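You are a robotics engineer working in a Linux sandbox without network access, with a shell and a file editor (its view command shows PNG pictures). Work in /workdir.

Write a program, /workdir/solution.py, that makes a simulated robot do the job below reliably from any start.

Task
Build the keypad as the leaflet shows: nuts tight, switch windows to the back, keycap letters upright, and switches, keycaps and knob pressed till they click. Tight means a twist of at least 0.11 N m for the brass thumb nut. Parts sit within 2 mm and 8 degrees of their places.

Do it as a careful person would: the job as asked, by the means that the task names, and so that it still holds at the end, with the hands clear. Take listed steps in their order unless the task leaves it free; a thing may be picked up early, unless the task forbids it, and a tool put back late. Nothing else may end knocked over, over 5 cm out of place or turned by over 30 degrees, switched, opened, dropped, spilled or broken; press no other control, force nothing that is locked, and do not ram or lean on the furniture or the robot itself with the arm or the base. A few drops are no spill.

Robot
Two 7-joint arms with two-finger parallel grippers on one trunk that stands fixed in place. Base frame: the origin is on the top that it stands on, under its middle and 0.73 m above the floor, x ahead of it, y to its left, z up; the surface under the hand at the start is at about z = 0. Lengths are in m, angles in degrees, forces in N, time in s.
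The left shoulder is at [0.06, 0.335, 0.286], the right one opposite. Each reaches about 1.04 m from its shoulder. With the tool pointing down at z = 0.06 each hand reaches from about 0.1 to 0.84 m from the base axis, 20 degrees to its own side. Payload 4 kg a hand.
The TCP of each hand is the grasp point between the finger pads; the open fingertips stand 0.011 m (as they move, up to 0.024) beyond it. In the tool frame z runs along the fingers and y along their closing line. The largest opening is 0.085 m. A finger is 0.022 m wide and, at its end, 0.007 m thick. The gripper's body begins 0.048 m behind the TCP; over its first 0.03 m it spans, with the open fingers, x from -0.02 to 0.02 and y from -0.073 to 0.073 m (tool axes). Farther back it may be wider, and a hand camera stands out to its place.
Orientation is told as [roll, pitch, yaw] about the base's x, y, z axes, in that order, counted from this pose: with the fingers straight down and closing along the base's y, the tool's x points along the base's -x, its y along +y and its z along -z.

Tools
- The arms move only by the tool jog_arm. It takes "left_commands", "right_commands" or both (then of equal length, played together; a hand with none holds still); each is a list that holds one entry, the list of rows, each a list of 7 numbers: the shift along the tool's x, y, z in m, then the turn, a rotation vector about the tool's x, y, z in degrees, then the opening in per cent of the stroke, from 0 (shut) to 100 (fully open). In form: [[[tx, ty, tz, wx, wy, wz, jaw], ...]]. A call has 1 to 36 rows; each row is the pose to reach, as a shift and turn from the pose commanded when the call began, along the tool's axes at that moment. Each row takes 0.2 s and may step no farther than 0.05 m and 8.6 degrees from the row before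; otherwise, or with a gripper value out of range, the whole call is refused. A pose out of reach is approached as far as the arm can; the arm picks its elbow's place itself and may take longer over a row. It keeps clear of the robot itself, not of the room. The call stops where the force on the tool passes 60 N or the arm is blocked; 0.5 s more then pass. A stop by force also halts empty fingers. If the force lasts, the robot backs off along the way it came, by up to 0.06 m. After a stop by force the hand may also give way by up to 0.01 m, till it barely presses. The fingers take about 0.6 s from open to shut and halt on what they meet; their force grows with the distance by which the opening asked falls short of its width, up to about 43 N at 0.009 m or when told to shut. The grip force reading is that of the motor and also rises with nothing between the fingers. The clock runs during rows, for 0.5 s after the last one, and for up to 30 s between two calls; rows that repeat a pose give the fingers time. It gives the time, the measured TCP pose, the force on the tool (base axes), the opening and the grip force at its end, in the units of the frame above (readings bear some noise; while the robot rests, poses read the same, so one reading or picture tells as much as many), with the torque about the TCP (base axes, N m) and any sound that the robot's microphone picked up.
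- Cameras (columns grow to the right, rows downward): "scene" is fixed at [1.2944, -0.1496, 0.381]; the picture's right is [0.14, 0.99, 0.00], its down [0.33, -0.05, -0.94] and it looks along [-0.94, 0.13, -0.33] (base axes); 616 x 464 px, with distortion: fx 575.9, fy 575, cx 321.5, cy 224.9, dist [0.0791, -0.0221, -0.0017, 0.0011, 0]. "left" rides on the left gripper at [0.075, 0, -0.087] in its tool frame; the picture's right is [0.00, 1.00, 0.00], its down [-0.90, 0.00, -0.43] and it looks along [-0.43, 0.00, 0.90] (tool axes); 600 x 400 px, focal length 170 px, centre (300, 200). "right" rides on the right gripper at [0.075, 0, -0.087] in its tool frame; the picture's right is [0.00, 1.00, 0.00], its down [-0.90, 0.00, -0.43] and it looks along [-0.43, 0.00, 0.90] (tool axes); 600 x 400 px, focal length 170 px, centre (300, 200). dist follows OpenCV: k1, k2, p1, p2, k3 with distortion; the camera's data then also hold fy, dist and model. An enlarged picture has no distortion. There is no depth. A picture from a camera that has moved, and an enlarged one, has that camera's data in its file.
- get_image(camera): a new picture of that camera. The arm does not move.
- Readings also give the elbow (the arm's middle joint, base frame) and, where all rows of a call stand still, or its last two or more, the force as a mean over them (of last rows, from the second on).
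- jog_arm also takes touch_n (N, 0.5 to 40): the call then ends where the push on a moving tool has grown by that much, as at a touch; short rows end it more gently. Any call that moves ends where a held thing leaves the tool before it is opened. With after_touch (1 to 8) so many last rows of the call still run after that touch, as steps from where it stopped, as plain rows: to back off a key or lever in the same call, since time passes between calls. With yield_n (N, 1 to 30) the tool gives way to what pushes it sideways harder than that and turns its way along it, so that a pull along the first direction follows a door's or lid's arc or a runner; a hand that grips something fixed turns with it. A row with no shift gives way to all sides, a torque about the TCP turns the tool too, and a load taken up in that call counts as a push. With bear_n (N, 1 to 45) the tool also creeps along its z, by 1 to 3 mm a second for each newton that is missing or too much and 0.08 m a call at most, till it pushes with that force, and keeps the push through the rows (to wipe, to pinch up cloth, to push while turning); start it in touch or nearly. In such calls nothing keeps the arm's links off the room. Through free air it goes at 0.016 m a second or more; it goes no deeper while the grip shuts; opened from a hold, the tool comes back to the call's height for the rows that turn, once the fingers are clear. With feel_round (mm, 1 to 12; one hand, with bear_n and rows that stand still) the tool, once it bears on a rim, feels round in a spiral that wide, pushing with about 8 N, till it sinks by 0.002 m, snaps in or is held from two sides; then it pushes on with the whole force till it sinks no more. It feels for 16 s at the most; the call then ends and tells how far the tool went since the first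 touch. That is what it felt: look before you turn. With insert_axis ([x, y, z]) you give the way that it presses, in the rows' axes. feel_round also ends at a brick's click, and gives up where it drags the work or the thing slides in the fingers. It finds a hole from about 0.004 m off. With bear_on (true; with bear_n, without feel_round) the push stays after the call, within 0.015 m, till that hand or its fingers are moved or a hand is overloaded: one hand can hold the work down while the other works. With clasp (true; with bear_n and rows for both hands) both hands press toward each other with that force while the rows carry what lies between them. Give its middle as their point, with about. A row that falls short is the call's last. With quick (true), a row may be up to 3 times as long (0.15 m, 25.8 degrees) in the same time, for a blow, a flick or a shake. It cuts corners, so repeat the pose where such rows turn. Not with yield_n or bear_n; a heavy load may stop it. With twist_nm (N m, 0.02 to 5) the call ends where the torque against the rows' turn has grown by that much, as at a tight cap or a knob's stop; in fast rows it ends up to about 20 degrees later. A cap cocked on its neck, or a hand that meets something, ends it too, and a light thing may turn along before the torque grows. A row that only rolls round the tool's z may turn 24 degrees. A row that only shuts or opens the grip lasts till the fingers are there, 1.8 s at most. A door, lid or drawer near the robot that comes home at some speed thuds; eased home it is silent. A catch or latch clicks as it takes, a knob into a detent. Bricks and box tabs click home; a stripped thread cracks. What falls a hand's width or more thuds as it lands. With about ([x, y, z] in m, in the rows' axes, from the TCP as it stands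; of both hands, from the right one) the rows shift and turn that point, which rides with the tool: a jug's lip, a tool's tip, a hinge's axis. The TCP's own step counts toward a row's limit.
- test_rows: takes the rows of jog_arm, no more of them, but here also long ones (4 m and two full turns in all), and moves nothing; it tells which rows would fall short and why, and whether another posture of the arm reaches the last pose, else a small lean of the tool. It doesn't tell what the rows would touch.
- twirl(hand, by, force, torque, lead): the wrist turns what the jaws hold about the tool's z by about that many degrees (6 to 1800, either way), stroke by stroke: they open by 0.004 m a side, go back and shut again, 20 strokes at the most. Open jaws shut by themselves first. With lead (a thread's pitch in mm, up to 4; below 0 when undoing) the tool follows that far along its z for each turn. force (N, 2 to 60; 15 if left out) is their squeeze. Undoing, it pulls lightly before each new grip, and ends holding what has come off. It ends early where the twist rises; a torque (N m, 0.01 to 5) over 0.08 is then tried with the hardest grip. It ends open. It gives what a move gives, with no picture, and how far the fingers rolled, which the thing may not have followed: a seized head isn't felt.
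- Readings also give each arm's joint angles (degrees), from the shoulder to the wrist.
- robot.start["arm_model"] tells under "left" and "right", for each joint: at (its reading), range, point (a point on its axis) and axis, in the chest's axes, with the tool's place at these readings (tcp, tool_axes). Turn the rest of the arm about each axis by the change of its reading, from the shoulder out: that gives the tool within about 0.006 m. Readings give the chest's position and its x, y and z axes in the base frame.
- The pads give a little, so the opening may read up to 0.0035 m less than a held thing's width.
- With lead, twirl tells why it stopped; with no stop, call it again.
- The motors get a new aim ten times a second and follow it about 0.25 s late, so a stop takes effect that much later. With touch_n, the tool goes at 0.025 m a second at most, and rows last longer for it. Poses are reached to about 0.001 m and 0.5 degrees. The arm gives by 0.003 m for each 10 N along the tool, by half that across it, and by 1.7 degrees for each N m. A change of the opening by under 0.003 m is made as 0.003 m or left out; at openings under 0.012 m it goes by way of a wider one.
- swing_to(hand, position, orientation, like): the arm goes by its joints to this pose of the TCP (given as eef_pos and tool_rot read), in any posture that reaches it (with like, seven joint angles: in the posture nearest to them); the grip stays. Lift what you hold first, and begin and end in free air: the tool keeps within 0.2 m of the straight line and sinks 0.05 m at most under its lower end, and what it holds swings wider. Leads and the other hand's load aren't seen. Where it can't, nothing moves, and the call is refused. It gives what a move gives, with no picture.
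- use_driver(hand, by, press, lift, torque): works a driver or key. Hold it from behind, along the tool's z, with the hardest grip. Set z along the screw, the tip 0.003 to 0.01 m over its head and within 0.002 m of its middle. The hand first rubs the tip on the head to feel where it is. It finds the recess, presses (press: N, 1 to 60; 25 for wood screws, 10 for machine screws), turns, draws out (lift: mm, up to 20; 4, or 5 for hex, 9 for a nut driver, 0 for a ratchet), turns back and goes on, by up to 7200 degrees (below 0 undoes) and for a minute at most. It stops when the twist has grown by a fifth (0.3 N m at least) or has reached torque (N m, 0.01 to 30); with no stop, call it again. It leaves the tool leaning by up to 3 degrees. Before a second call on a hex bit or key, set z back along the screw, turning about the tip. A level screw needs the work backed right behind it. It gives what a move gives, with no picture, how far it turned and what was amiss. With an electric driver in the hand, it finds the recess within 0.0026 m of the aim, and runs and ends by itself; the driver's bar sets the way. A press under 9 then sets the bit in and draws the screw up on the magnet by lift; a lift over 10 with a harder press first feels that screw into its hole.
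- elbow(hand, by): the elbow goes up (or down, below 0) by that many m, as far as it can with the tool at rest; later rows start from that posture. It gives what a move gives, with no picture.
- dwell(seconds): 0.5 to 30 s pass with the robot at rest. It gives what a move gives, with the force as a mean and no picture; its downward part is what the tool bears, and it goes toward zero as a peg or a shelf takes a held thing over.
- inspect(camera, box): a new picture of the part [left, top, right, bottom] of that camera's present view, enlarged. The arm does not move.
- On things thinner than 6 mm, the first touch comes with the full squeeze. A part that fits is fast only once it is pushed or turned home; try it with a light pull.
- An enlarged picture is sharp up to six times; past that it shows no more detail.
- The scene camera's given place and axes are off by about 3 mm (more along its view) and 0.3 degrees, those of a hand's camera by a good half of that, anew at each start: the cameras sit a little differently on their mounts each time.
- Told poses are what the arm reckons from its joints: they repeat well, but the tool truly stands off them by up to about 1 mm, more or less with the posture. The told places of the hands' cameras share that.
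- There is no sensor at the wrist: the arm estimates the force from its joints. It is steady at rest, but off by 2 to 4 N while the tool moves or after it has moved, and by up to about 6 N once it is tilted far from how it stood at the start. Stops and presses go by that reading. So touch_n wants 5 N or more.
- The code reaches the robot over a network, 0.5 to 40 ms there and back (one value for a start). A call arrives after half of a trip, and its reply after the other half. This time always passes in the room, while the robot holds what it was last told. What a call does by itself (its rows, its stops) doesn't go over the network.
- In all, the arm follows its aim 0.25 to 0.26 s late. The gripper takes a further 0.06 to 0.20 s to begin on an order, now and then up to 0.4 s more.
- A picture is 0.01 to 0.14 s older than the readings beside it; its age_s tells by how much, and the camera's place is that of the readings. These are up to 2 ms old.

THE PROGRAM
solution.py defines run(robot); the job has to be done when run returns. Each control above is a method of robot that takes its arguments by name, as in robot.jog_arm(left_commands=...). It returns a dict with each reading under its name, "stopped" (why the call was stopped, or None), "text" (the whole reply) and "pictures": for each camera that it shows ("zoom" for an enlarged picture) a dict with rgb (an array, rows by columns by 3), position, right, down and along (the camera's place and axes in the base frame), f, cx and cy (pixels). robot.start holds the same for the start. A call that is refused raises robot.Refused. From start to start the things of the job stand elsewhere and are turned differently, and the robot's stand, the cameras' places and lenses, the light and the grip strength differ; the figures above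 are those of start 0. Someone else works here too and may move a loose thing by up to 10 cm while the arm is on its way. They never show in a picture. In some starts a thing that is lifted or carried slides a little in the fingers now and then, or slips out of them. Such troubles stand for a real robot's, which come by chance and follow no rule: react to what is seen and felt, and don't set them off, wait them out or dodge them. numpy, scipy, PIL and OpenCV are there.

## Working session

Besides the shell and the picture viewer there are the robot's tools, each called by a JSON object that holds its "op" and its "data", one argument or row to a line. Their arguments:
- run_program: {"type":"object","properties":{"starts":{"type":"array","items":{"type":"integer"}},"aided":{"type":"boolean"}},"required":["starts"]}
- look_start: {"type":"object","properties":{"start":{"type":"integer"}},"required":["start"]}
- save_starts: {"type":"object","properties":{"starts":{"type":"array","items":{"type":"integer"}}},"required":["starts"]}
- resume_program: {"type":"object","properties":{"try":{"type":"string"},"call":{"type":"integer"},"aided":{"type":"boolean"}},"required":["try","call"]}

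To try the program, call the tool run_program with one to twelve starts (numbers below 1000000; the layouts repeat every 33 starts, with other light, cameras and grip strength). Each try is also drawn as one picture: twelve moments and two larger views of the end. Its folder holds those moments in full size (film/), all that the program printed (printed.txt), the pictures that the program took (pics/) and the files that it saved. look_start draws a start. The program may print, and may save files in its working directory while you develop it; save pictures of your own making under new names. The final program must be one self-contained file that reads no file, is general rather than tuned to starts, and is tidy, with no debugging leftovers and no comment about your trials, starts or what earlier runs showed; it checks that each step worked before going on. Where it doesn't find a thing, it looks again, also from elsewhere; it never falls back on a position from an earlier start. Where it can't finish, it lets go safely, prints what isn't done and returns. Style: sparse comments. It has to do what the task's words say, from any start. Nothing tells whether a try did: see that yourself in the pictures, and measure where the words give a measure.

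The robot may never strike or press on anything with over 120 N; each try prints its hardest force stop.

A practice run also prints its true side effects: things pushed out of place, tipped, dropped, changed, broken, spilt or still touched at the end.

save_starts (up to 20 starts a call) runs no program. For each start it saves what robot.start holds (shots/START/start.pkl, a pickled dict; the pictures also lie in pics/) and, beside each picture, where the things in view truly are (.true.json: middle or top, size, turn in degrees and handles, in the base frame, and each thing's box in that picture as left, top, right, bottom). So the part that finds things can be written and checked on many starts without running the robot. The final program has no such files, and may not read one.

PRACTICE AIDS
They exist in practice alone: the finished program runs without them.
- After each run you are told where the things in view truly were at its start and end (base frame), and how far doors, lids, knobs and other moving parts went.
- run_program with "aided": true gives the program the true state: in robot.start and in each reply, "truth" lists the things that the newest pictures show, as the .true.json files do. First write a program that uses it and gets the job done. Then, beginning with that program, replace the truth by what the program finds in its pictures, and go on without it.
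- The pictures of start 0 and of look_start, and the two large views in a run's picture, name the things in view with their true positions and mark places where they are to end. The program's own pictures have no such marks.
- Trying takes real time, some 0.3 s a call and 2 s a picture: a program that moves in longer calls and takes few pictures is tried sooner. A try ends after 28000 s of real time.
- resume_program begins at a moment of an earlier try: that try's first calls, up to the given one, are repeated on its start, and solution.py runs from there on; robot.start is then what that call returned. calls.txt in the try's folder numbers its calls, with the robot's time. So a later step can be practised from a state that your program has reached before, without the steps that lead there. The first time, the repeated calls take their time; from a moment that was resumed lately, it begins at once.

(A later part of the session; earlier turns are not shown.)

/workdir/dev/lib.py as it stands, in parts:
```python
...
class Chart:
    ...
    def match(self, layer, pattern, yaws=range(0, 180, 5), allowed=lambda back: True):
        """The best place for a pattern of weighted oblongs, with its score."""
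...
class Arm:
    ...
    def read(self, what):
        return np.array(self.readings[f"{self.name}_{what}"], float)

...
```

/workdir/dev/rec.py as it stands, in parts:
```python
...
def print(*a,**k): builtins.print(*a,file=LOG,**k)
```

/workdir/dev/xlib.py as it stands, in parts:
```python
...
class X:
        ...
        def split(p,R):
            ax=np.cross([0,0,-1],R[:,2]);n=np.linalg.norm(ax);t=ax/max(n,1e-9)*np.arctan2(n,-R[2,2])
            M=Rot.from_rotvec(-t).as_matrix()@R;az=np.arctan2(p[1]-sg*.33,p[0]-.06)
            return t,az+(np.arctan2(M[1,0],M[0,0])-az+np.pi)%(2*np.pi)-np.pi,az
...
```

```bash
cd /workdir/dev; cat > rl.py <<'E'
import sys,re
run,a,b=sys.argv[1],int(sys.argv[2]),int(sys.argv[3])
r,s=run.split('_')
T=open(f'/workdir/runs/{int(r):03d}_start{s}/replies.txt').read().split('\n\n#')
std=re.compile(r'^(clock|left_|right_|chest|left joints|right joints)')
for t in T:
    L=t.lstrip('#').split('\n'); n=int(L[0].split()[0]); name=L[0].split()[1]
    if not a<=n<=b: continue
    if name=='inspect': print(n,'insp',end=' | ' ); continue
    h='left' if ("left_commands" in L[0] or "'hand': 'left'" in L[0]) else 'right'
    d={l.split(':')[0]:l.split(':',1)[1].strip() for l in L[1:] if ':' in l}
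    ex=[l[:90] for l in L[1:] if l.strip() and not std.match(l)]
    print(n,name[0],h[0],d.get('clock'),d.get(h+'_eef_pos'),d.get(h+'_tool_rot'),'F',d.get(h+'_contact_force'),'w',d.get(h+'_gripper_width'),*ex)
E
python3 rl.py 43_234 815 960 | sed 's/, / /g; s/0\.0/.0/g' | cut -c1-190
```

```text
815 insp | 816 j l 1212.4 [0.2329 .0397 .0553] [.0 -1.6 175.2] F [.0 0.2 7.0] w .0172
817 j l 1213.3 [0.2331 .0397 .0552] [0.1 -1.6 175.2] F [-0.9 1.7 14.7] w .0172
818 j l 1214.3 [0.2329 .04 .0541] [0.1 -1.6 175.2] F [-2.2 3.3 23.0] w .0172 heard: snap
819 j l 1215.6 [0.233 .04 .0541] [.0 -1.7 175.2] F [-0.2 0.2 5.2] w .0172
820 j l 1217.0 [0.2329 .04 .0541] [.0 -1.7 175.1] F [0.8 -0.1 -0.4] w .0192
821 j l 1218.9 [0.2344 .0401 0.1025] [0.1 -1.7 175.2] F [-0.2 -0.1 -1.4] w .0192
822 j r 1220.1 [0.4127 -0.2532 0.306] [0.2 .0 -12.0] F [.0 -0.6 1.3] w .0256
823 s l 1222.6 [0.5042 0.1215 0.4812] [28.2 22.0 -149.8] F [1.1 -0.2 0.1] w .0192
824 s r 1225.4 [0.3632 -.083 .0752] [.0 -0.1 -108.3] F [-1.5 0.1 1.9] w .0256
825 j r 1226.1 [0.3638 -.083 .0754] [.0 -0.1 -108.4] F [-1.2 -0.5 1.3] w .0256
826 insp | 827 j r 1228.7 [0.3636 -.0833 .0254] [-0.1 -0.2 -108.4] F [-1.2 -0.6 2.1] w .0256
828 j r 1229.9 [0.3637 -.0833 .0253] [-0.1 -0.1 -108.9] F [-0.5 -0.3 1.6] w .0176
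829 j r 1231.6 [0.3636 -.0828 .0706] [.0 -0.1 -108.9] F [-0.4 -0.5 2.0] w .0176
830 j r 1232.3 [0.3635 -.0829 .0701] [-0.1 -0.1 -108.9] F [-0.3 -0.5 1.9] w .0176
831 insp | 832 s r 1234.1 [0.2521 .017 .0967] [-0.2 -0.7 -94.8] F [-0.6 -1.5 1.5] w .0176
833 j r 1234.8 [0.2522 .0166 .0963] [-0.2 -0.7 -94.9] F [-0.7 -1.6 1.6] w .0176
834 insp | 835 insp | 836 j r 1239.2 [0.2515 .0158 .0762] [-0.2 -0.7 -94.9] F [-1.2 0.3 0.6] w .0176
837 j r 1239.9 [0.2514 .0158 .0762] [-0.2 -0.7 -94.9] F [-1.1 0.1 0.6] w .0176
838 insp | 839 j r 1242.9 [0.2514 .0159 .0536] [-0.2 -0.7 -94.8] F [-1.4 -0.9 9.2] w .0176
840 j r 1243.9 [0.2514 .0158 .0525] [-0.2 -0.6 -94.8] F [-2.1 -2.1 13.6] w .0176 heard: snap
841 j r 1244.8 [0.2514 .0158 .0526] [-0.2 -0.7 -94.8] F [-1.2 -0.3 6.8] w .0176
842 j r 1246.2 [0.2513 .0157 .0525] [-0.2 -0.7 -94.8] F [-0.8 0.5 1.6] w .0196
843 j r 1248.1 [0.2519 .0167 0.1005] [-0.2 -0.6 -94.8] F [-1.1 .0 1.3] w .0196
844 s r 1249.5 [0.3112 -.0517 .0979] [-0.1 -0.1 -120.3] F [-0.1 0.1 1.0] w .0196
845 j r 1250.2 [0.3108 -.0512 .098] [.0 -0.1 -120.1] F [-0.2 0.1 1.3] w .0196
846 insp | 847 j r 1251.8 [0.3108 -.0512 .0979] [.0 -0.1 -120.1] F [-0.2 0.2 1.2] w .0256
848 s r 1255.3 [0.3152 -.0574 .076] [.0 -0.1 -70.5] F [-0.2 0.3 1.7] w .0256
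849 j r 1256.0 [0.3152 -.0573 .076] [.0 -0.1 -70.5] F [-0.2 0.3 1.7] w .0256
850 insp | 851 j r 1258.8 [0.3158 -.0573 .0263] [.0 -0.1 -70.5] F [-1.7 .0 1.3] w .0256
852 j r 126.0 [0.3158 -.0574 .0262] [.0 -0.1 -71.0] F [-1.5 -0.1 0.9] w .0172
853 j r 1261.7 [0.3159 -.0578 .0714] [.0 -0.1 -71.0] F [-0.1 -0.7 1.5] w .0172
854 j r 1262.4 [0.3159 -.0578 .0711] [.0 -0.1 -71.0] F [.0 -0.7 1.5] w .0172
855 insp | 856 s r 127.0 [0.2017 .0415 .0967] [-0.1 -1.7 175.7] F [-0.9 -0.5 1.9] w .0172
857 j r 1270.7 [0.2017 .0414 .0967] [-0.1 -1.7 175.7] F [-0.9 -0.5 1.9] w .0172
858 insp | 859 insp | 860 j r 1274.0 [0.2017 .0419 .0766] [-0.1 -1.7 175.2] F [-0.4 -0.4 0.9] w .0172
861 j r 1274.7 [0.2017 .0418 .0768] [-0.1 -1.7 175.2] F [-0.6 -0.4 0.8] w .0172
862 insp | 863 j r 1277.7 [0.201 .0428 .0569] [-0.4 2.5 175.2] F [-0.6 -0.5 11.1] w .0172
864 j r 1278.6 [0.2009 .0422 .0573] [-0.1 2.7 175.2] F [-0.1 0.1 6.2] w .0172
865 j r 1286.4 [0.2008 .0428 .0565] [-0.2 2.8 175.1] F [-1.2 -1.1 12.6] w .0172
866 j r 1287.1 [0.2006 .0424 .0574] [-0.1 2.7 175.2] F [-1.0 -0.3 5.4] w .0172
867 j r 1294.9 [0.2011 .0429 .0566] [-0.1 2.5 175.3] F [0.2 -1.6 12.9] w .0172
868 j r 1295.6 [0.2007 .042 .0574] [.0 2.5 175.4] F [0.4 -1.0 6.4] w .0172
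869 j r 1303.3 [0.2009 .0432 .0569] [-0.2 2.6 175.0] F [-0.2 -1.3 12.5] w .0172
870 j r 1305.1 [0.2013 .0422 .098] [-0.1 2.6 175.1] F [-0.3 -0.1 1.7] w .0172
871 j r 1305.8 [0.2011 .042 .0975] [.0 2.5 175.1] F [-0.4 -0.1 1.9] w .0172
872 j r 1306.5 [0.2011 .042 .0975] [.0 2.5 175.1] F [-0.4 -0.1 1.8] w .0172
873 insp | 874 insp | 875 j r 1309.6 [0.2008 .0416 .0774] [.0 2.5 175.1] F [-0.9 -0.5 1.9] w .0172
876 j r 1310.3 [0.2008 .0416 .0778] [.0 2.5 175.1] F [-1.0 -0.5 1.7] w .0172
877 insp | 878 j r 1313.3 [0.2006 .0428 .0566] [-0.3 3.2 175.1] F [-0.9 -0.4 11.6] w .0172
879 j r 1314.1 [0.2007 .0423 .0576] [-0.1 3.2 175.1] F [-1.8 -0.5 7.0] w .0172
880 j r 1321.8 [0.2009 .0427 .0567] [-0.5 3.1 175.2] F [-0.5 -0.5 11.7] w .0172
881 j r 1322.5 [0.2008 .0423 .0575] [-0.3 3.1 175.2] F [-0.3 .0 6.2] w .0172
882 j r 1330.3 [0.2008 .0428 .0569] [-0.2 3.2 175.3] F [-2.2 -0.5 12.2] w .0172
883 j r 1331.0 [0.2006 .0426 .0574] [-0.1 3.3 175.2] F [-0.7 -0.8 6.6] w .0172
884 j r 1338.7 [0.2005 .0428 .0571] [.0 3.1 175.2] F [-3.3 -1.5 13.9] w .0172
885 j r 1340.5 [0.201 .0417 .0981] [.0 3.1 175.2] F [.0 0.2 1.6] w .0172
886 j r 1341.2 [0.2008 .0415 .0979] [.0 3.1 175.2] F [.0 0.1 1.6] w .0172
887 j r 1341.9 [0.2008 .0415 .0979] [.0 3.1 175.2] F [.0 0.3 1.6] w .0172
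888 insp | 889 insp | 890 j r 1345.2 [0.2009 .0416 .0778] [0.1 3.1 175.2] F [0.3 -0.2 1.0] w .0172
891 j r 1345.9 [0.2008 .0414 .078] [.0 3.1 175.2] F [0.4 -0.2 1.4] w .0172
892 insp | 893 j r 1349.0 [0.2008 .0427 .0567] [-0.2 3.1 175.2] F [-1.8 1.5 11.2] w .0172
894 j r 1349.7 [0.2011 .0426 .0573] [.0 3.0 175.2] F [-1.4 1.0 6.9] w .0172
895 j r 1357.4 [0.201 .0429 .0568] [-0.2 3.4 175.3] F [-0.6 0.3 12.1] w .0172
896 j r 1358.2 [0.2011 .0425 .0576] [-0.1 3.3 175.4] F [-1.6 1.2 6.7] w .0172
897 j r 1365.9 [0.201 .0427 .0572] [-0.2 3.2 175.5] F [-0.9 -2.0 11.7] w .0172
898 j r 1366.6 [0.2007 .0418 .0577] [-0.2 3.1 175.1] F [-0.8 -0.4 4.3] w .0172
899 j r 1374.4 [0.2009 .0423 .057] [-0.4 3.2 175.6] F [-2.2 -1.8 13.4] w .0172
900 j r 1376.1 [0.2008 .0418 .0986] [-0.3 3.3 175.1] F [-0.6 -0.4 0.4] w .0172
901 s r 1378.7 [0.4088 .0006 .0712] [0.1 3.4 14.0] F [-0.7 0.2 1.5] w .0172
902 j r 1379.4 [0.4088 .0006 .0713] [.0 3.4 140.1] F [-0.7 0.2 1.6] w .0172
903 insp | 904 j r 1382.4 [0.4093 .0013 .0271] [.0 2.9 140.1] F [-1.5 -0.9 5.8] w .0172
905 j r 1383.5 [0.409 .0012 .026] [.0 2.9 140.1] F [-1.0 0.4 2.4] w .026
906 j r 1385.5 [0.4066 .002 .0757] [.0 2.9 140.1] F [-1.4 -0.6 1.5] w .026
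907 s r 1387.1 [0.4097 .0 .0953] [-0.1 0.2 150.1] F [-0.5 -1.0 1.2] w .026
908 j r 1387.8 [0.4097 -.0001 .095] [-0.1 0.2 150.1] F [-0.4 -0.9 1.2] w .026
909 insp | 910 j r 1389.3 [0.4097 -.0001 .095] [-0.1 0.2 150.1] F [-0.4 -0.9 1.2] w .026
911 s r 1398.6 [0.41 .0002 .0767] [0.1 .0 -39.8] F [0.7 0.1 1.8] w .026
912 j r 1399.4 [0.4099 .0003 .0767] [0.1 .0 -39.8] F [0.7 0.2 1.8] w .026
913 insp | 914 j r 1402.0 [0.4101 .0003 .0261] [0.1 .0 -39.8] F [-0.9 -1.2 1.6] w .026
915 j r 1403.3 [0.4101 .0003 .0263] [0.1 .0 -39.8] F [-0.8 -1.1 2.1] w .0172
916 j r 1405.1 [0.4103 -.0 .0721] [0.1 .0 -39.8] F [-0.1 -0.3 3.4] w .0172
917 j r 1405.8 [0.41 -.0 .0721] [0.1 .0 -39.8] F [.0 -0.4 3.3] w .0172
918 insp | 919 s r 1407.9 [0.2013 .0418 .0978] [0.2 0.3 -4.7] F [0.3 -0.4 0.1] w .0172
920 j r 1408.6 [0.2017 .0418 .0976] [0.2 0.3 -4.8] F [0.2 -0.7 0.4] w .0172
921 insp | 922 insp | 923 j r 1413.4 [0.2018 .0425 .0779] [0.2 0.3 -4.8] F [-0.2 -2.0 1.3] w .0172
924 j r 1414.1 [0.2018 .0425 .0782] [0.2 0.3 -4.8] F [-0.2 -1.9 1.3] w .0172
925 insp | 926 j r 1417.1 [0.2024 .0432 .057] [-0.1 -0.1 -5.3] F [-1.2 -2.1 11.5] w .0172
927 j r 1417.9 [0.2025 .0429 .0575] [-0.2 -0.1 -5.3] F [0.1 -1.6 5.0] w .0172
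928 j r 1425.6 [0.2022 .0431 .0571] [0.1 -0.6 -4.9] F [-1.5 -2.7 13.0] w .0172
929 j r 1426.3 [0.2023 .0428 .0575] [.0 -0.6 -4.9] F [-0.7 -1.7 5.1] w .0172
930 j r 1434.1 [0.2022 .0433 .0571] [-0.2 -0.3 -4.8] F [-1.5 -1.7 11.7] w .0172
931 j r 1434.8 [0.2022 .0432 .0575] [-0.3 -0.3 -4.8] F [.0 -1.2 4.1] w .0172
932 j r 1442.5 [0.2022 .0432 .0571] [-0.1 -0.3 -4.8] F [-1.9 -1.7 13.1] w .0172
933 j r 1444.4 [0.2017 .0422 .0984] [.0 -0.3 -5.2] F [-0.7 .0 1.5] w .0172
934 j r 1445.2 [0.2018 .0424 .0983] [.0 -0.3 -5.3] F [-0.7 .0 1.3] w .0172
935 j r 1445.9 [0.2018 .0423 .0983] [.0 -0.3 -5.3] F [-0.7 .0 1.4] w .0172
936 insp | 937 insp | 938 j r 1450.7 [0.2022 .0426 .0777] [.0 -0.3 -5.3] F [-0.6 -0.4 1.6] w .0172
939 j r 1451.4 [0.2022 .0425 .0781] [.0 -0.3 -5.3] F [-0.5 -0.4 1.5] w .0172
940 insp | 941 j r 1454.4 [0.2024 .0435 .0568] [.0 -0.3 -5.3] F [-1.5 -1.9 13.0] w .0172
942 j r 1455.2 [0.2021 .0424 .0574] [.0 -0.3 -5.3] F [-1.7 -1.1 6.8] w .0172
943 j r 1462.9 [0.2024 .0429 .057] [.0 -0.1 -5.2] F [-1.8 -2.6 13.4] w .0172
944 j r 1463.6 [0.2025 .0426 .0574] [-0.1 -0.1 -5.3] F [-1.0 -1.4 6.1] w .0172
945 j r 1471.4 [0.2025 .0429 .0571] [-0.1 -0.2 -5.1] F [-1.7 -2.8 13.7] w .0172
946 j r 1472.1 [0.2025 .0427 .0574] [-0.2 -0.2 -5.1] F [-1.0 -1.6 7.5] w .0172
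947 j r 1479.8 [0.2025 .0431 .0571] [-0.3 -0.1 -4.9] F [-2.1 -2.6 12.9] w .0172
948 j r 1481.6 [0.2026 .0429 .0978] [-0.3 -0.1 -5.0] F [-1.2 -0.4 1.2] w .0172
949 j r 1482.3 [0.2024 .0427 .0974] [-0.3 -0.1 -5.0] F [-1.2 -0.5 1.4] w .0172
950 j r 1483.1 [0.2024 .0428 .0974] [-0.3 -0.1 -5.0] F [-1.2 -0.4 1.4] w .0172
951 insp | 952 insp | 953 j r 1485.4 [0.2025 .0432 .0778] [-0.3 -0.1 -5.0] F [-0.4 -0.3 1.1] w .0172
954 j r 1486.1 [0.2025 .0432 .0783] [-0.3 -0.1 -5.0] F [-0.3 -0.3 1.1] w .0172
955 insp | 956 j r 1489.5 [0.2027 .0437 .0567] [-0.3 -0.1 -4.9] F [-0.9 -2.6 11.6] w .0172
957 j r 1490.2 [0.2025 .0431 .0574] [-0.3 -0.1 -5.0] F [-0.2 -1.3 6.0] w .0172
958 j r 1498.0 [0.2025 .0435 .0571] [-0.3 .0 -5.4] F [-1.6 -3.1 13.3] w .0172
959 j r 1498.7 [0.2025 .0432 .0576] [-0.3 .0 -5.4] F [-1.2 -2.1 5.7] w .0172
960 j r 1506.4 [0.2025 .0436 .0572] [-0.4 0.1 -5.4] F [-1.9 -2.7 12.9] w .0172
```

```bash
cd /workdir/dev; python3 rl.py 43_234 1 1300 | grep -a "heard" | sed 's/, / /g; s/[0-9]* insp | //g' | cut -c1-170; echo; python3 rl.py 43_234 600 690 | sed 's/, / /g; s/[0-9]* insp | //g' | cut -c1-150 | tail -62
```

```text
482 j l 711.1 [0.272 0.0361 0.0549] [-0.4 0.2 85.3] F [-2.0 0.5 19.2] w 0.0 heard: snap
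537 j l 803.2 [0.2541 0.0382 0.0538] [-0.4 0.1 85.6] F [-1.7 6.9 38.7] w 0.0 heard: snap
597 j r 886.4 [0.2347 0.043 0.0537] [0.5 -0.2 -4.7] F [-3.8 -2.5 32.4] w 0.0 heard: snap
624 j l 927.1 [0.2516 0.0157 0.0455] [-0.3 -0.7 85.5] F [-4.5 8.2 40.4] w 0.014 heard: snap
735 j l 1100.3 [0.2719 0.0366 0.0541] [-0.1 -1.3 -5.2] F [-1.8 2.6 13.3] w 0.0172 heard: snap
757 j l 1125.6 [0.2505 0.0383 0.0545] [0.1 -0.4 -5.0] F [-1.3 2.0 20.9] w 0.0172 heard: snap
818 j l 1214.3 [0.2329 0.04 0.0541] [0.1 -1.6 175.2] F [-2.2 3.3 23.0] w 0.0172 heard: snap
840 j r 1243.9 [0.2514 0.0158 0.0525] [-0.2 -0.6 -94.8] F [-2.1 -2.1 13.6] w 0.0176 heard: snap
1133 j l 1858.1 [0.2005 0.0437 0.0566] [0.2 -2.1 175.3] F [-0.5 3.3 13.5] w 0.0172 heard: snap

612 s l 916.7 [0.2513 0.0161 0.0914] [-0.1 0.0 85.4] F [0.6 -1.5 -0.2] w 0.0136
613 j l 917.5 [0.2513 0.0161 0.0911] [-0.1 0.0 85.4] F [0.5 -1.5 -0.2] w 0.0136
616 j l 918.7 [0.2511 0.0169 0.0707] [-0.1 -0.1 85.4] F [0.2 -0.4 0.5] w 0.0136
617 j l 919.4 [0.2511 0.0169 0.071] [-0.1 0.0 85.4] F [0.2 -0.5 0.6] w 0.0136
619 j l 922.5 [0.2515 0.0164 0.0489] [-0.2 -0.7 85.4] F [0.5 1.2 6.8] w 0.0136
620 j l 923.4 [0.2515 0.0164 0.0489] [-0.2 -0.8 85.4] F [-0.6 3.0 16.4] w 0.0136
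621 j l 924.3 [0.2515 0.0163 0.0488] [-0.3 -0.8 85.4] F [-1.4 4.6 23.7] w 0.0136
622 j l 925.2 [0.2516 0.0164 0.0486] [-0.2 -0.8 85.4] F [-2.4 6.6 32.6] w 0.0136
623 j l 926.2 [0.252 0.0162 0.0465] [-0.2 -0.4 85.3] F [-2.7 7.4 34.2] w 0.014
624 j l 927.1 [0.2516 0.0157 0.0455] [-0.3 -0.7 85.5] F [-4.5 8.2 40.4] w 0.014 heard: snap
625 j l 929.3 [0.2516 0.0157 0.0455] [-0.2 -0.7 85.5] F [0.1 1.6 4.2] w 0.014
626 j l 931.0 [0.2516 0.0157 0.0454] [-0.2 -0.6 85.5] F [0.8 0.9 -1.2] w 0.018
627 j l 933.0 [0.2516 0.0153 0.0937] [-0.2 -0.6 85.5] F [1.2 -0.5 -0.3] w 0.018
628 s l 934.8 [0.4608 0.0654 0.0982] [0.2 -0.2 119.9] F [0.4 -0.3 -1.1] w 0.018
629 j l 935.5 [0.4603 0.065 0.0983] [0.0 -0.2 119.8] F [0.3 -0.3 -0.8] w 0.018
631 j l 937.5 [0.4603 0.065 0.0984] [0.0 -0.2 119.8] F [0.3 -0.4 -0.8] w 0.0236
632 s l 939.2 [0.4602 0.0636 0.0833] [0.0 -0.2 100.8] F [-0.2 -0.3 0.7] w 0.024
633 j l 940.0 [0.4602 0.0637 0.0834] [0.0 -0.2 100.9] F [-0.2 -0.3 0.7] w 0.024
635 j l 942.6 [0.4602 0.0635 0.0334] [0.0 -0.1 100.4] F [1.0 -0.8 0.4] w 0.0236
636 j l 943.7 [0.4602 0.0635 0.0333] [0.0 -0.1 100.4] F [0.9 -0.9 0.6] w 0.0136
637 j l 945.5 [0.4601 0.0633 0.0789] [0.0 -0.1 100.4] F [0.2 -0.6 -1.4] w 0.0136
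638 j l 946.2 [0.4601 0.0633 0.0784] [0.0 -0.1 100.4] F [0.2 -0.6 -1.3] w 0.0136
640 s l 948.4 [0.2015 0.0424 0.0913] [0.1 -0.3 85.4] F [1.2 -1.2 -1.3] w 0.0136
641 j l 949.1 [0.2019 0.0425 0.0911] [0.2 -0.3 85.5] F [1.0 -1.3 -1.3] w 0.0136
644 j l 952.1 [0.2019 0.0427 0.0711] [0.2 -0.3 85.4] F [0.4 -1.3 0.2] w 0.0136
645 j l 952.9 [0.202 0.0424 0.0713] [0.2 -0.3 85.5] F [0.4 -1.3 0.3] w 0.0136
647 j l 955.9 [0.2024 0.0422 0.0486] [-0.3 0.0 85.5] F [1.8 2.2 8.1] w 0.0136
648 j l 956.8 [0.2023 0.0422 0.0486] [-0.3 0.1 85.5] F [1.0 4.1 18.7] w 0.0136
649 j l 957.8 [0.2023 0.0423 0.0486] [-0.3 0.1 85.5] F [0.4 5.5 26.5] w 0.0136
650 j l 958.7 [0.2023 0.0422 0.0485] [-0.4 0.1 85.5] F [-0.4 6.6 34.0] w 0.0136
651 j l 959.6 [0.2023 0.0424 0.0478] [-0.4 0.2 85.5] F [-1.5 8.1 42.2] w 0.014
652 j l 960.6 [0.2023 0.0423 0.0475] [-0.5 0.3 85.5] F [-2.3 10.4 52.4] w 0.014
653 j l 962.9 [0.2024 0.0422 0.0475] [-0.3 0.1 85.4] F [0.3 0.3 5.8] w 0.014
654 j l 964.5 [0.2023 0.0423 0.0474] [-0.2 0.0 85.5] F [0.9 0.0 0.1] w 0.018
655 j l 966.4 [0.2024 0.0414 0.0966] [-0.3 0.1 85.5] F [0.4 -1.3 -1.6] w 0.018
656 j l 967.1 [0.2021 0.0416 0.0962] [-0.2 0.0 85.5] F [0.3 -1.4 -1.6] w 0.018
659 j r 971.3 [0.5058 -0.5363 0.4804] [34.6 5.0 -122.3] F [-1.4 0.7 1.3] w 0.0
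660 s l 974.5 [0.5396 0.2274 0.4803] [-17.9 30.4 135.3] F [0.4 -1.6 0.0] w 0.018
661 s r 977.9 [0.5104 -0.1468 0.2759] [14.3 10.5 -107.6] F [-0.8 -0.4 1.5] w 0.0
662 s r 980.6 [0.2031 0.0417 0.1014] [0.0 0.1 -94.7] F [-1.1 0.1 1.5] w 0.0
663 j r 983.2 [0.2029 0.0419 0.0563] [0.0 0.2 -94.7] F [-0.8 -0.2 11.0] w 0.0
664 j r 984.1 [0.203 0.0428 0.0564] [-0.1 0.3 -94.7] F [-2.2 -0.8 16.2] w 0.0
665 j r 985.0 [0.2028 0.043 0.0562] [0.0 0.3 -94.7] F [-2.2 -2.7 25.0] w 0.0
666 j r 986.0 [0.2029 0.0432 0.056] [0.0 0.4 -94.7] F [-2.7 -4.3 31.8] w 0.0
667 j r 986.9 [0.2059 0.048 0.0571] [0.2 0.8 -94.8] F [1.1 0.7 40.0] w 0.0
668 j r 987.8 [0.2058 0.048 0.057] [0.3 0.8 -94.7] F [0.9 -0.8 46.5] w 0.0
669 j r 990.9 [0.2024 0.0423 0.1001] [-0.1 0.1 -94.7] F [-0.1 0.3 0.7] w 0.0
670 s r 992.0 [0.2033 0.0427 0.1121] [0.0 0.2 -90.2] F [0.1 0.6 0.8] w 0.0
671 j r 992.7 [0.2032 0.0425 0.1117] [0.0 0.1 -90.2] F [0.1 0.6 0.8] w 0.0
673 j r 994.8 [0.2032 0.0425 0.1117] [0.0 0.1 -90.2] F [0.1 0.6 0.7] w 0.024
674 s r 1001.0 [0.1853 0.0272 0.096] [7.9 21.4 -114.8] F [-0.4 -0.6 1.0] w 0.024
675 j r 1001.8 [0.1853 0.0273 0.0959] [7.9 21.3 -114.8] F [-0.5 -0.5 1.1] w 0.024
677 j r 1004.4 [0.1988 0.0408 0.0508] [7.9 20.9 -114.9] F [-1.5 -0.6 1.2] w 0.024
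678 j r 1005.6 [0.1989 0.0409 0.0509] [7.9 21.0 -114.9] F [-0.5 -1.1 0.5] w 0.0136
679 j r 1007.3 [0.1983 0.0411 0.0957] [7.9 20.9 -115.0] F [0.2 -0.7 0.5] w 0.0136
680 j r 1008.0 [0.1983 0.041 0.0954] [7.9 20.9 -114.9] F [-0.5 -0.6 0.5] w 0.0136
682 s r 1012.4 [0.2038 0.0492 0.0912] [-0.1 -1.5 -94.6] F [-1.8 1.3 0.5] w 0.0136
683 j r 1013.1 [0.2036 0.0491 0.0911] [-0.1 -1.5 -94.6] F [-1.7 1.2 0.7] w 0.0136
686 j r 1014.6 [0.2031 0.0484 0.0713] [-0.1 -1.6 -94.5] F [-0.1 0.7 2.4] w 0.0136
687 j r 1015.3 [0.2031 0.0484 0.0712] [-0.1 -1.5 -94.6] F [-0.2 0.6 2.5] w 0.0136
689 j r 1018.3 [0.2029 0.0482 0.0494] [0.3 -0.6 -94.6] F [-1.4 -1.5 11.4] w 0.0136
690 j r 1019.0 [0.203 0.0482 0.0494] [0.2 -0.5 -94.6] F [-0.7 0.0 4.7] w 0.0136
```

```bash
cd /workdir/dev; cat src/15_parts.py | sed -n 1,175p
```

```text
# ---------------------------------------------------------------- the kit (mm)

KEYS = {"green": (-17.05, -9.525), "yellow": (2, -9.525), "blue": (21.05, -9.525), "red": (2, 9.525),
        "purple": (53, -9.525)}
LETTERS = {"green": (13.3, [(-27, -31, -5, 33, 4, 33, 26, -31), (-16, -10, 20, -11)]),
           "yellow": (12.3, [(19, 23, 10, 30, -12, 31, -24, 20, -19, 7, 17, -4, 22, -18, 12, -30, -13, -30, -25, -21)]),
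           "blue": (14, [(-26, 31, -26, -31, 7, -31, 23, -14, 24, 13, 6, 30, -28, 30)]),
           "red": (13.3, [(-41, 30, -22, -33, 0, 31, 23, -33, 42, 31)]),
           "purple": (8, [(-59, 14, -52, 14, -51, -10, -59, -17, -69, -12), (-38, 14, -38, -12, -27, -17, -15, -11, -15, 14),
                          (-2, -15, 1, 15, 13, -15, 27, 15, 28, -15), (41, -15, 41, 13, 60, 14, 64, 0, 44, -5)])}
STUDS = [(-78, 8), (78, 8)]
ENCODER = (-46, 0)
BASE_TOP = 14
PITCH = 0.8 * MM
SQUARE = (0, 90, 180, 270)
OFFSETS = (0, -2.5, 2.5, -6, 6, -9, 9)


def base_shape():
    shape = Shape(3.1)
    shape.box("dark", 179.4, 55.6, 0, BASE_TOP)
    shape.above(BASE_TOP - 1)
    shape.step = 1.3 * MM
    for stud in STUDS:
        shape.loft("metal", *[circle(d, z, *stud, 12) for d, z in ((5, BASE_TOP), (5, 29.3), (2.6, 31))])
    return shape.done()


def board_shape():
    shape = Shape(3.1)
    shape.box("green", 176, 52, 0, 1.6)
    for hole in STUDS + list(KEYS.values()):
        shape.opening("metal", circle(5.1, 1.6, *hole, 12))
    shape.box("metal", 11.8, 11.8, 1.6, 7.6, *ENCODER)
    shape.loft("metal", *[circle(d, z, *ENCODER, 12) for d, z in ((6, 7.6), (6, 19), (4, 20))])
    return shape.done()


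def plate_shape():
    shape = Shape(3.1)
    shape.box("shade", 176, 52, 0, 5, top="light")
    for hole in [ENCODER, *KEYS.values()]:
        shape.opening("light", oblong(14.1, 14.1, 5, *hole))
    for hole in STUDS:
        shape.opening("light", circle(5, 5, *hole, 12))
    return shape.done()


def block_shape():
    shape = Shape(3.1)
    shape.box("dark", 236, 95, 0, 14)
    shape.above(13)
    return shape.done()


def nut_shape():
    shape = Shape(1.3)
    shape.loft("metal", circle(15.85, 0), circle(15.85, 12), top="brass")
    shape.opening("metal", circle(5.4, 12))
    shape.opening("metal", circle(7.4, 0), -Z)
    return shape.done()


def switch_shape(colour):
    shape = Shape(1.3)
    shape.loft(colour, circle(1, 0, sides=6), circle(3.8, 1.6, sides=6), circle(3.8, 3, sides=6))
    shape.loft(colour, oblong(11.5, 11.5, 3), oblong(13.9, 13.9, 4.6), oblong(13.9, 13.9, 7.8))
    shape.box(colour, 15.6, 15.6, 7.8, 8.6)
    shape.loft(colour, oblong(14.3, 14.3, 8.6), oblong(12.7, 12.7, 14))
    for pin in ((-3.81, 2.54), (2.54, 5.08)):
        shape.box("light", 1, 1, 0, 3, *pin)
    shape.box("light", 8.1, 3.75, 11.5, 14.3, 0, 5)
    shape.box("dark", 4.04, 1.26, 14, 18.1)
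    shape.box("dark", 1.26, 4.04, 14, 18.1)
    return shape.done()


def cap_shape(colour):
    shape, wider = Shape(1.3), 4.76 * (colour == "purple")
    shape.loft(colour, *[oblong(d + wider, d, z, corner=0.45) for d, z in ((17.45, 0), (17.45, 4.2), (14.2, 9.9), (13, 10.5))])
    shape.mark("dark" if colour == "yellow" else "light", 10.5, *LETTERS[colour])
    shape.mark("dark", 0, 20, [(-11, -11, 11, -11, 11, 11, -11, 11, -11, -11, 11, 11)])
    return shape.done()


def knob_shape():
    shape = Shape(1.3)
    shape.loft("metal", *[circle(d, z, sides=24) for d, z in ((20.9, 0), (20.5, 15.2), (19.7, 16))])
    shape.mark("dark", 0, 62, [(0, 0, 0, 0)])
    return shape.done()


def pads_shape(opening):
    """The finger pads in the tool frame, with only those edges that stand free in the hand's picture."""
    shape, tip, inner = Shape(0.5), fingertip(opening) / MM + 0.15, opening / 2 / MM + 0.1
    side = [(10.85, tip - 37.3)] + [(6.55 + 4.3 * np.cos(a), tip - 4.3 + 4.3 * np.sin(a))
                                    for a in np.linspace(0, np.pi / 2, 5)]
    profile = side + [(-x, z) for x, z in side[::-1]]
    for faces in ((inner + 6.7, inner), (-inner, -inner - 6.7)):
        shape.loft("dark", *[np.array([(x, y, z) for x, z in profile]) * MM for y in faces])
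    shape.samples = [s for s in shape.samples if s[0][2] / MM > tip - (35 if s[0][0] < 0 else 10)]
    return shape.done()


def pinches(width, yaws, centre, face, pitches, depths, offsets=(0,), extra=0.0):
    """Grips on two opposite faces of the given half sizes: tool pose, width and cost of each."""
    points = np.array([(u, 0, v) for u in np.linspace(-1, 1, 9) * face[0] for v in np.linspace(-1, 1, 7) * face[1]]) * MM
    tip, grips = fingertip(width * MM), []
    for pitch, depth, offset in itertools.product(pitches, depths, offsets):
        tool = turn(Y, pitch) @ DOWN @ shift(offset * MM, 0, depth * MM - tip)
        x, _, z = apply(inv(tool), points).T
        held = np.mean((np.abs(x) < 0.0105) & (z < tip))
        cost = extra + 3 * (1 - held) + abs(offset) / 8 + abs(wrap(pitch, 90)) / 30
        if held > 0.2:
            grips += [(pose(np.array(centre) * MM) @ turn(Z, yaw) @ tool, width * MM, cost) for yaw in yaws]
    return grips


class Part:
    """seat is its place on the base, at is where it was last seen, known is whether that was from close by.

    tilts are the ways it can lie, from upright to the worst; twins are the turns that leave it the same;
    proud is how far it stands over its seat before it is pressed or screwed down.
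    """

    def __init__(self, name, paint, shape, seat, grips, proud=0, tilts=(0,), twins=(np.eye(4),)):
        self.name, self.kind, self.paint, self.shape = name, name.split()[-1], paint, shape
        self.seat, self.proud, self.small = pose(np.array(seat) * MM), proud * MM, bool(shape.half[0] < 0.02)
        self.grips, self.widths, self.costs = (np.array(column) for column in zip(*grips))
        self.tilts, self.twins, self.sides = tilts, np.array(twins), (0,) if len(twins) > 1 else SQUARE
        self.rests = [self.lying(tilt, side) for tilt in tilts for side in (self.sides if tilt % 180 else (0,))]
        self.ways_down = np.array([self.lying(tilt, side) for tilt in {*tilts, *(15, 30) * self.small}
                                   for side in (SQUARE if tilt % 180 else (0,))])
        self.bulk = np.array([bulk(*np.c_[points.min(0), points.max(0)] / MM) for points, _ in shape.solids])
        self.straight = self.grips[:, 2, 2] < -0.999
        self.detail = shape if name in ("board", "plate") else shape.creased()
        self.at, self.missed_at, self.known, self.mounted, self.done = None, None, False, False, False
        self.hue, self.not_at, self.laid_to, self.tries = "yellow" if paint == "brass" else paint, [], np.zeros(2), 0

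    def lying(self, tilt, side=0):
        """Its pose when it lies with that tilt over the origin."""
        return self.grounded(turn(X, tilt) @ turn(Z, side))

    def grounded(self, T):
        return pose((*-apply(T, self.shape.middle)[:2], -self.foot(T))) @ T

    def foot(self, T):
        return apply(T, self.shape.corners)[:, 2].min()

    @property
    def middle(self):
        return apply(self.at, self.shape.middle)

    @property
    def found_anew(self):
        return self.missed_at is not None and norm((self.middle - self.missed_at)[:2]) < 2 * MM

    def missing(self, T):
        """Notes that it is not at the pose where it should be."""
        self.at, self.missed_at = None, np.minimum(apply(T, self.shape.middle), (9, 9, 0.03))
        self.known = self.mounted = self.done = False
        self.laid_to = np.zeros(2)
        return Trouble(f"the {self.name} is not where it should be")


def kit():
    """The base, then the parts in the leaflet's order."""
    slants, any_pitch = range(-60, 61, 10), range(-180, 180, 10)
    round_twins = [turn(Z, a) for a in range(0, 360, 15)]
    plate_top = BASE_TOP + 1.6 + 5

    def by_sides(width, height, half, depths):
        return [grip for x in range(-75, 76, 15)
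                for grip in pinches(width, (0, 180), (x, 0, height), (8, half), slants, depths, (0, -7, 7), abs(x) / 25)]
```

```bash
cd /workdir/dev; f(){ python3 rl.py 43_234 $1 $2 | sed 's/, / /g; s/[0-9]* insp | //g' | cut -c1-150; }; f 690 722; echo; f 1126 1160; echo; f 466 483; echo; f 522 538; echo; f 578 598
```

```text
690 j r 1019.0 [0.203 0.0482 0.0494] [0.2 -0.5 -94.6] F [-0.7 0.0 4.7] w 0.0136
691 j r 1026.8 [0.2031 0.0482 0.0494] [-0.2 -0.5 -94.5] F [-1.5 -2.0 11.4] w 0.0136
692 j r 1027.5 [0.2031 0.0482 0.0494] [-0.2 -0.5 -94.5] F [-1.0 -0.5 4.5] w 0.0136
693 j r 1035.3 [0.203 0.0483 0.0494] [-0.1 -0.6 -94.5] F [-1.7 -1.2 11.8] w 0.0136
694 j r 1036.0 [0.203 0.0483 0.0494] [-0.1 -0.5 -94.5] F [-1.0 0.4 4.9] w 0.0136
695 j r 1043.7 [0.2029 0.0483 0.0494] [0.2 -0.5 -94.6] F [-0.3 -0.8 11.3] w 0.0136
696 j r 1044.7 [0.2029 0.0484 0.0494] [0.2 -0.5 -94.7] F [-0.9 -2.4 17.9] w 0.0136
697 j r 1045.6 [0.2029 0.0484 0.0493] [0.2 -0.6 -94.6] F [-1.7 -4.5 27.1] w 0.0136
698 j r 1046.5 [0.2026 0.0489 0.0484] [0.1 -0.6 -94.6] F [-2.5 -5.5 32.9] w 0.014
699 j r 1047.5 [0.2027 0.049 0.0478] [0.1 -0.6 -94.6] F [-4.1 -6.0 39.6] w 0.014
700 j r 1048.4 [0.2027 0.0492 0.0475] [0.3 -0.6 -94.6] F [-3.5 -6.7 46.5] w 0.014
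701 j r 1051.0 [0.203 0.0487 0.0476] [0.1 -0.2 -94.6] F [-0.2 1.5 6.7] w 0.014
702 j r 1052.5 [0.2029 0.0485 0.0476] [0.1 -0.4 -94.6] F [0.4 -0.3 1.8] w 0.0176
703 j r 1054.4 [0.2031 0.0481 0.0959] [0.1 -0.3 -94.6] F [-0.7 -0.1 0.3] w 0.018
704 j r 1055.2 [0.2032 0.0483 0.0962] [0.1 -0.4 -94.6] F [-0.7 0.0 0.5] w 0.018
707 j r 1057.3 [0.2032 0.0482 0.0961] [0.1 -0.4 -94.6] F [-0.6 0.0 0.5] w 0.0
708 j r 1058.0 [0.2019 0.0414 0.1001] [0.1 -0.4 -94.6] F [-1.3 0.9 1.7] w 0.0
709 j r 1060.6 [0.2029 0.0457 0.0569] [0.2 0.8 -94.5] F [-0.2 4.5 7.5] w 0.0
710 j r 1061.5 [0.2036 0.0469 0.0563] [0.2 1.1 -94.6] F [0.8 4.8 12.7] w 0.0
711 j r 1062.4 [0.2035 0.048 0.0557] [0.2 1.1 -94.5] F [-0.2 4.3 18.3] w 0.0
712 j r 1063.4 [0.2036 0.048 0.0555] [0.2 1.2 -94.5] F [-1.0 3.6 25.8] w 0.0
713 j r 1064.3 [0.2037 0.048 0.0553] [0.2 1.1 -94.5] F [-1.3 2.1 32.0] w 0.0
714 j r 1065.2 [0.2037 0.048 0.0552] [0.2 1.1 -94.5] F [-2.3 -0.2 41.6] w 0.0
715 j r 1066.2 [0.2037 0.048 0.0549] [0.2 1.1 -94.5] F [-2.9 -1.8 48.5] w 0.0
716 j r 1068.5 [0.2023 0.0414 0.101] [0.0 0.3 -94.6] F [0.0 0.3 1.1] w 0.0
717 j l 1070.2 [0.5396 0.2271 0.4808] [-18.0 30.4 135.3] F [-0.3 -1.2 -0.7] w 0.026
718 s r 1074.2 [0.4627 -0.3284 0.5371] [18.0 47.3 -156.3] F [-1.0 -0.1 1.1] w 0.0
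719 s l 1077.6 [0.182 -0.1875 0.0761] [0.1 0.0 130.0] F [0.2 -0.5 -1.4] w 0.026
720 j l 1078.4 [0.182 -0.1875 0.0762] [0.1 0.0 130.1] F [0.2 -0.5 -1.4] w 0.026
722 j l 1081.2 [0.1814 -0.1874 0.0261] [0.1 0.0 130.1] F [-0.5 -0.5 0.0] w 0.0256

1128 j l 1845.5 [0.1998 0.0444 0.0784] [0.1 -1.8 175.1] F [-0.3 1.2 -0.8] w 0.0172
1129 j l 1846.2 [0.1999 0.0442 0.0788] [0.1 -1.8 175.1] F [-0.3 1.2 -0.9] w 0.0172
1131 j l 1849.7 [0.2007 0.0431 0.0581] [0.2 -2.4 175.1] F [0.2 -0.8 1.4] w 0.0172 stopped in row 12 (left hand): the force on the tool changed by as m
1132 j l 1850.4 [0.2004 0.0439 0.058] [0.2 -2.4 175.1] F [0.4 -0.2 2.1] w 0.0172
1133 j l 1858.1 [0.2005 0.0437 0.0566] [0.2 -2.1 175.3] F [-0.5 3.3 13.5] w 0.0172 heard: snap
1134 j l 1858.9 [0.2007 0.0436 0.0567] [0.3 -2.1 175.3] F [0.4 1.5 5.4] w 0.0172
1135 j l 1866.6 [0.2006 0.0435 0.0567] [0.2 -2.1 175.4] F [0.2 0.4 12.0] w 0.0172
1136 j l 1867.3 [0.2007 0.0435 0.0568] [0.2 -2.2 175.4] F [1.0 -0.9 4.2] w 0.0172
1137 j l 1875.1 [0.2006 0.0438 0.0567] [0.4 -2.1 174.9] F [0.7 1.6 13.5] w 0.0172
1138 j l 1876.8 [0.2003 0.044 0.0978] [0.2 -2.3 174.9] F [0.8 1.5 -1.9] w 0.0172
1139 j l 1877.5 [0.2002 0.0441 0.0975] [0.2 -2.3 174.9] F [0.9 1.5 -1.8] w 0.0172
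1140 j l 1878.3 [0.2002 0.0441 0.0975] [0.2 -2.3 174.9] F [0.8 1.5 -1.8] w 0.0172
1143 j l 1881.5 [0.1996 0.0444 0.0777] [0.2 -2.3 174.9] F [0.8 0.3 -1.0] w 0.0172
1144 j l 1882.2 [0.1997 0.0442 0.0782] [0.2 -2.3 174.9] F [0.7 0.3 -0.9] w 0.0172
1146 j l 1885.6 [0.2003 0.0435 0.0569] [0.2 -2.3 174.9] F [0.0 0.6 1.0] w 0.0172 stopped in row 12 (left hand): the force on the tool changed by as mu
1147 j l 1886.3 [0.2003 0.0435 0.0568] [0.2 -2.3 174.9] F [-0.3 1.1 3.1] w 0.0172
1148 j l 1894.0 [0.2003 0.0435 0.0568] [0.3 -2.2 175.2] F [-1.2 2.8 10.9] w 0.0172
1149 j l 1894.8 [0.2003 0.0436 0.0568] [0.4 -2.1 175.2] F [0.7 0.7 2.7] w 0.0172
1150 j l 1902.5 [0.2002 0.0435 0.0568] [0.3 -2.1 175.3] F [0.8 0.8 10.2] w 0.0172
1151 j l 1903.2 [0.2003 0.0434 0.0568] [0.2 -2.2 175.3] F [0.8 0.2 3.2] w 0.0172
1152 j l 1911.0 [0.2003 0.0436 0.0568] [0.3 -2.3 175.1] F [-0.4 1.8 11.5] w 0.0172
1153 j l 1912.7 [0.1999 0.044 0.0985] [0.3 -2.4 175.2] F [1.5 0.5 -0.6] w 0.0172
1154 s l 1916.8 [0.4081 0.0015 0.0717] [0.2 -2.4 140.0] F [0.2 0.4 0.1] w 0.0172
1155 j l 1917.5 [0.4081 0.0017 0.072] [0.1 -2.4 140.0] F [0.2 0.2 0.0] w 0.0172
1157 j l 1920.3 [0.4072 0.0025 0.0411] [0.1 0.6 140.1] F [-0.1 1.0 1.0] w 0.0172 stopped in row 11 (left hand): the force on the tool changed by as mu
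1158 j l 1921.6 [0.4072 0.0025 0.041] [0.1 0.6 140.1] F [0.4 0.6 -0.5] w 0.026
1159 j l 1923.6 [0.4069 0.0026 0.0912] [0.1 0.7 140.1] F [0.9 -0.3 -1.5] w 0.026
1160 s l 1926.9 [0.4099 0.0004 0.0951] [-0.1 0.2 90.3] F [0.4 1.2 -1.3] w 0.026

466 j r 689.2 [0.2725 0.036 0.0486] [1.1 0.6 -4.4] F [-1.4 -3.2 23.7] w 0.0136
467 j r 690.1 [0.2724 0.036 0.0486] [1.2 0.5 -4.4] F [-2.3 -4.6 30.1] w 0.0136
468 j r 691.1 [0.2724 0.036 0.0485] [1.3 0.5 -4.4] F [-3.1 -6.4 36.5] w 0.0136
469 j r 692.0 [0.2725 0.036 0.0482] [1.3 0.6 -4.4] F [-4.3 -8.2 44.8] w 0.0136
470 j r 693.0 [0.2725 0.0358 0.0479] [1.3 0.6 -4.4] F [-5.3 -9.7 51.6] w 0.014
471 j r 695.7 [0.2726 0.0358 0.0479] [1.2 0.7 -4.3] F [1.2 1.1 5.8] w 0.014
472 j r 697.2 [0.2725 0.0354 0.0478] [1.2 0.7 -4.3] F [0.2 0.7 1.7] w 0.0176
473 j r 699.2 [0.2724 0.034 0.0964] [1.3 0.6 -4.3] F [-0.4 0.0 1.5] w 0.0176
474 j r 699.9 [0.2722 0.0339 0.096] [1.2 0.7 -4.3] F [-0.4 0.1 1.4] w 0.0176
477 j l 701.5 [0.5038 0.1212 0.4806] [-23.6 26.3 110.2] F [0.0 -1.6 0.5] w 0.0
478 s r 704.4 [0.5394 -0.2269 0.4811] [35.2 0.2 -78.2] F [-0.4 -0.3 0.8] w 0.0176
479 s l 706.7 [0.2718 0.0363 0.1006] [-0.3 0.0 85.3] F [-0.4 -1.8 -0.1] w 0.0
480 j l 709.3 [0.2721 0.0361 0.0557] [-0.3 0.1 85.3] F [-1.3 -0.6 7.0] w 0.0
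481 j l 710.2 [0.2722 0.0359 0.0554] [-0.3 0.1 85.3] F [-2.3 1.0 14.8] w 0.0
482 j l 711.1 [0.272 0.0361 0.0549] [-0.4 0.2 85.3] F [-2.0 0.5 19.2] w 0.0 heard: snap
483 j l 713.1 [0.2714 0.0363 0.101] [-0.3 0.1 85.3] F [-0.4 -0.4 -1.2] w 0.0

522 j r 781.9 [0.2503 0.0384 0.0489] [0.2 0.2 -4.7] F [-5.0 -8.5 40.1] w 0.0136
523 j r 782.9 [0.2504 0.0385 0.048] [0.2 0.2 -4.7] F [-6.3 -10.3 46.3] w 0.014
524 j r 785.4 [0.2506 0.0385 0.048] [0.2 0.4 -4.6] F [-1.1 -1.0 6.6] w 0.014
525 j r 787.2 [0.2505 0.0383 0.048] [0.2 0.5 -4.6] F [-1.5 0.2 1.5] w 0.0176
526 j r 789.1 [0.251 0.0379 0.0965] [0.2 0.5 -4.7] F [-0.5 0.5 0.4] w 0.0176
527 j r 789.8 [0.2509 0.0379 0.0961] [0.2 0.5 -4.7] F [-0.4 0.5 0.3] w 0.0176
530 j l 791.3 [0.504 0.122 0.48] [-23.5 26.7 111.0] F [0.0 -1.1 0.4] w 0.0
531 s r 794.4 [0.5399 -0.2271 0.4808] [35.2 0.2 -78.0] F [-0.8 -0.1 0.4] w 0.0176
532 s l 796.9 [0.2523 0.0383 0.1009] [-0.2 0.0 85.5] F [0.6 -0.5 -0.6] w 0.0
533 j l 799.4 [0.2532 0.0385 0.0569] [-0.2 0.0 85.6] F [-0.8 1.2 9.6] w 0.0
534 j l 800.4 [0.2532 0.0385 0.0567] [-0.2 0.0 85.5] F [-2.0 2.9 17.9] w 0.0
535 j l 801.3 [0.2532 0.0385 0.0566] [-0.2 0.0 85.5] F [-3.2 4.9 27.9] w 0.0
536 j l 802.2 [0.2532 0.0386 0.0565] [-0.3 0.1 85.5] F [-4.1 6.2 35.4] w 0.0
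537 j l 803.2 [0.2541 0.0382 0.0538] [-0.4 0.1 85.6] F [-1.7 6.9 38.7] w 0.0 heard: snap
538 j l 805.3 [0.2527 0.0382 0.1013] [-0.2 0.1 85.6] F [1.3 -1.3 -0.8] w 0.0

578 j l 860.2 [0.2313 0.0401 0.0491] [-0.1 1.3 175.5] F [-2.0 2.8 15.6] w 0.0136
579 j l 861.1 [0.2314 0.0403 0.0489] [-0.1 1.3 175.6] F [-3.1 4.8 25.4] w 0.0136
580 j l 862.1 [0.2313 0.0402 0.0488] [-0.1 1.5 175.6] F [-4.3 5.9 33.3] w 0.0136
581 j l 863.0 [0.2317 0.0407 0.0474] [0.1 1.5 175.5] F [-4.1 7.8 38.5] w 0.0136
582 j l 863.9 [0.2315 0.041 0.0467] [0.3 1.4 175.5] F [-5.1 9.9 47.4] w 0.014
583 j l 866.3 [0.2315 0.0408 0.0467] [0.0 1.3 175.5] F [-1.1 1.6 5.5] w 0.014
584 j l 867.8 [0.2315 0.0408 0.0466] [0.0 1.4 175.5] F [0.5 0.1 0.4] w 0.0176
585 j l 869.8 [0.2303 0.0395 0.0956] [0.1 1.4 175.6] F [1.6 -0.5 -0.7] w 0.0176
586 j l 870.5 [0.2302 0.0396 0.0952] [0.0 1.4 175.6] F [1.6 -0.6 -0.7] w 0.0176
589 j r 872.3 [0.4251 -0.4988 0.5366] [42.4 29.1 -142.8] F [-2.2 1.1 0.6] w 0.0
590 s l 874.9 [0.5041 0.1217 0.481] [30.1 18.9 -144.3] F [-0.2 -1.3 -0.6] w 0.0176
591 s r 877.6 [0.4926 -0.1711 0.3162] [24.5 3.6 -78.3] F [-1.5 -0.3 2.2] w 0.0
592 s r 880.2 [0.234 0.0407 0.101] [0.0 -0.3 -4.7] F [0.5 -1.1 0.8] w 0.0
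593 j r 882.7 [0.2347 0.0427 0.0559] [0.4 -0.1 -4.7] F [-0.5 4.2 6.0] w 0.0
594 j r 883.6 [0.235 0.043 0.0554] [0.4 -0.1 -4.7] F [-1.8 2.4 12.3] w 0.0
595 j r 884.6 [0.235 0.0429 0.0552] [0.5 -0.1 -4.7] F [-1.7 1.6 19.3] w 0.0
596 j r 885.5 [0.235 0.043 0.055] [0.5 -0.1 -4.7] F [-2.4 0.1 25.8] w 0.0
597 j r 886.4 [0.2347 0.043 0.0537] [0.5 -0.2 -4.7] F [-3.8 -2.5 32.4] w 0.0 heard: snap
598 j r 888.6 [0.2345 0.0399 0.1018] [0.0 0.0 -4.7] F [-1.5 -0.1 1.8] w 0.0
```

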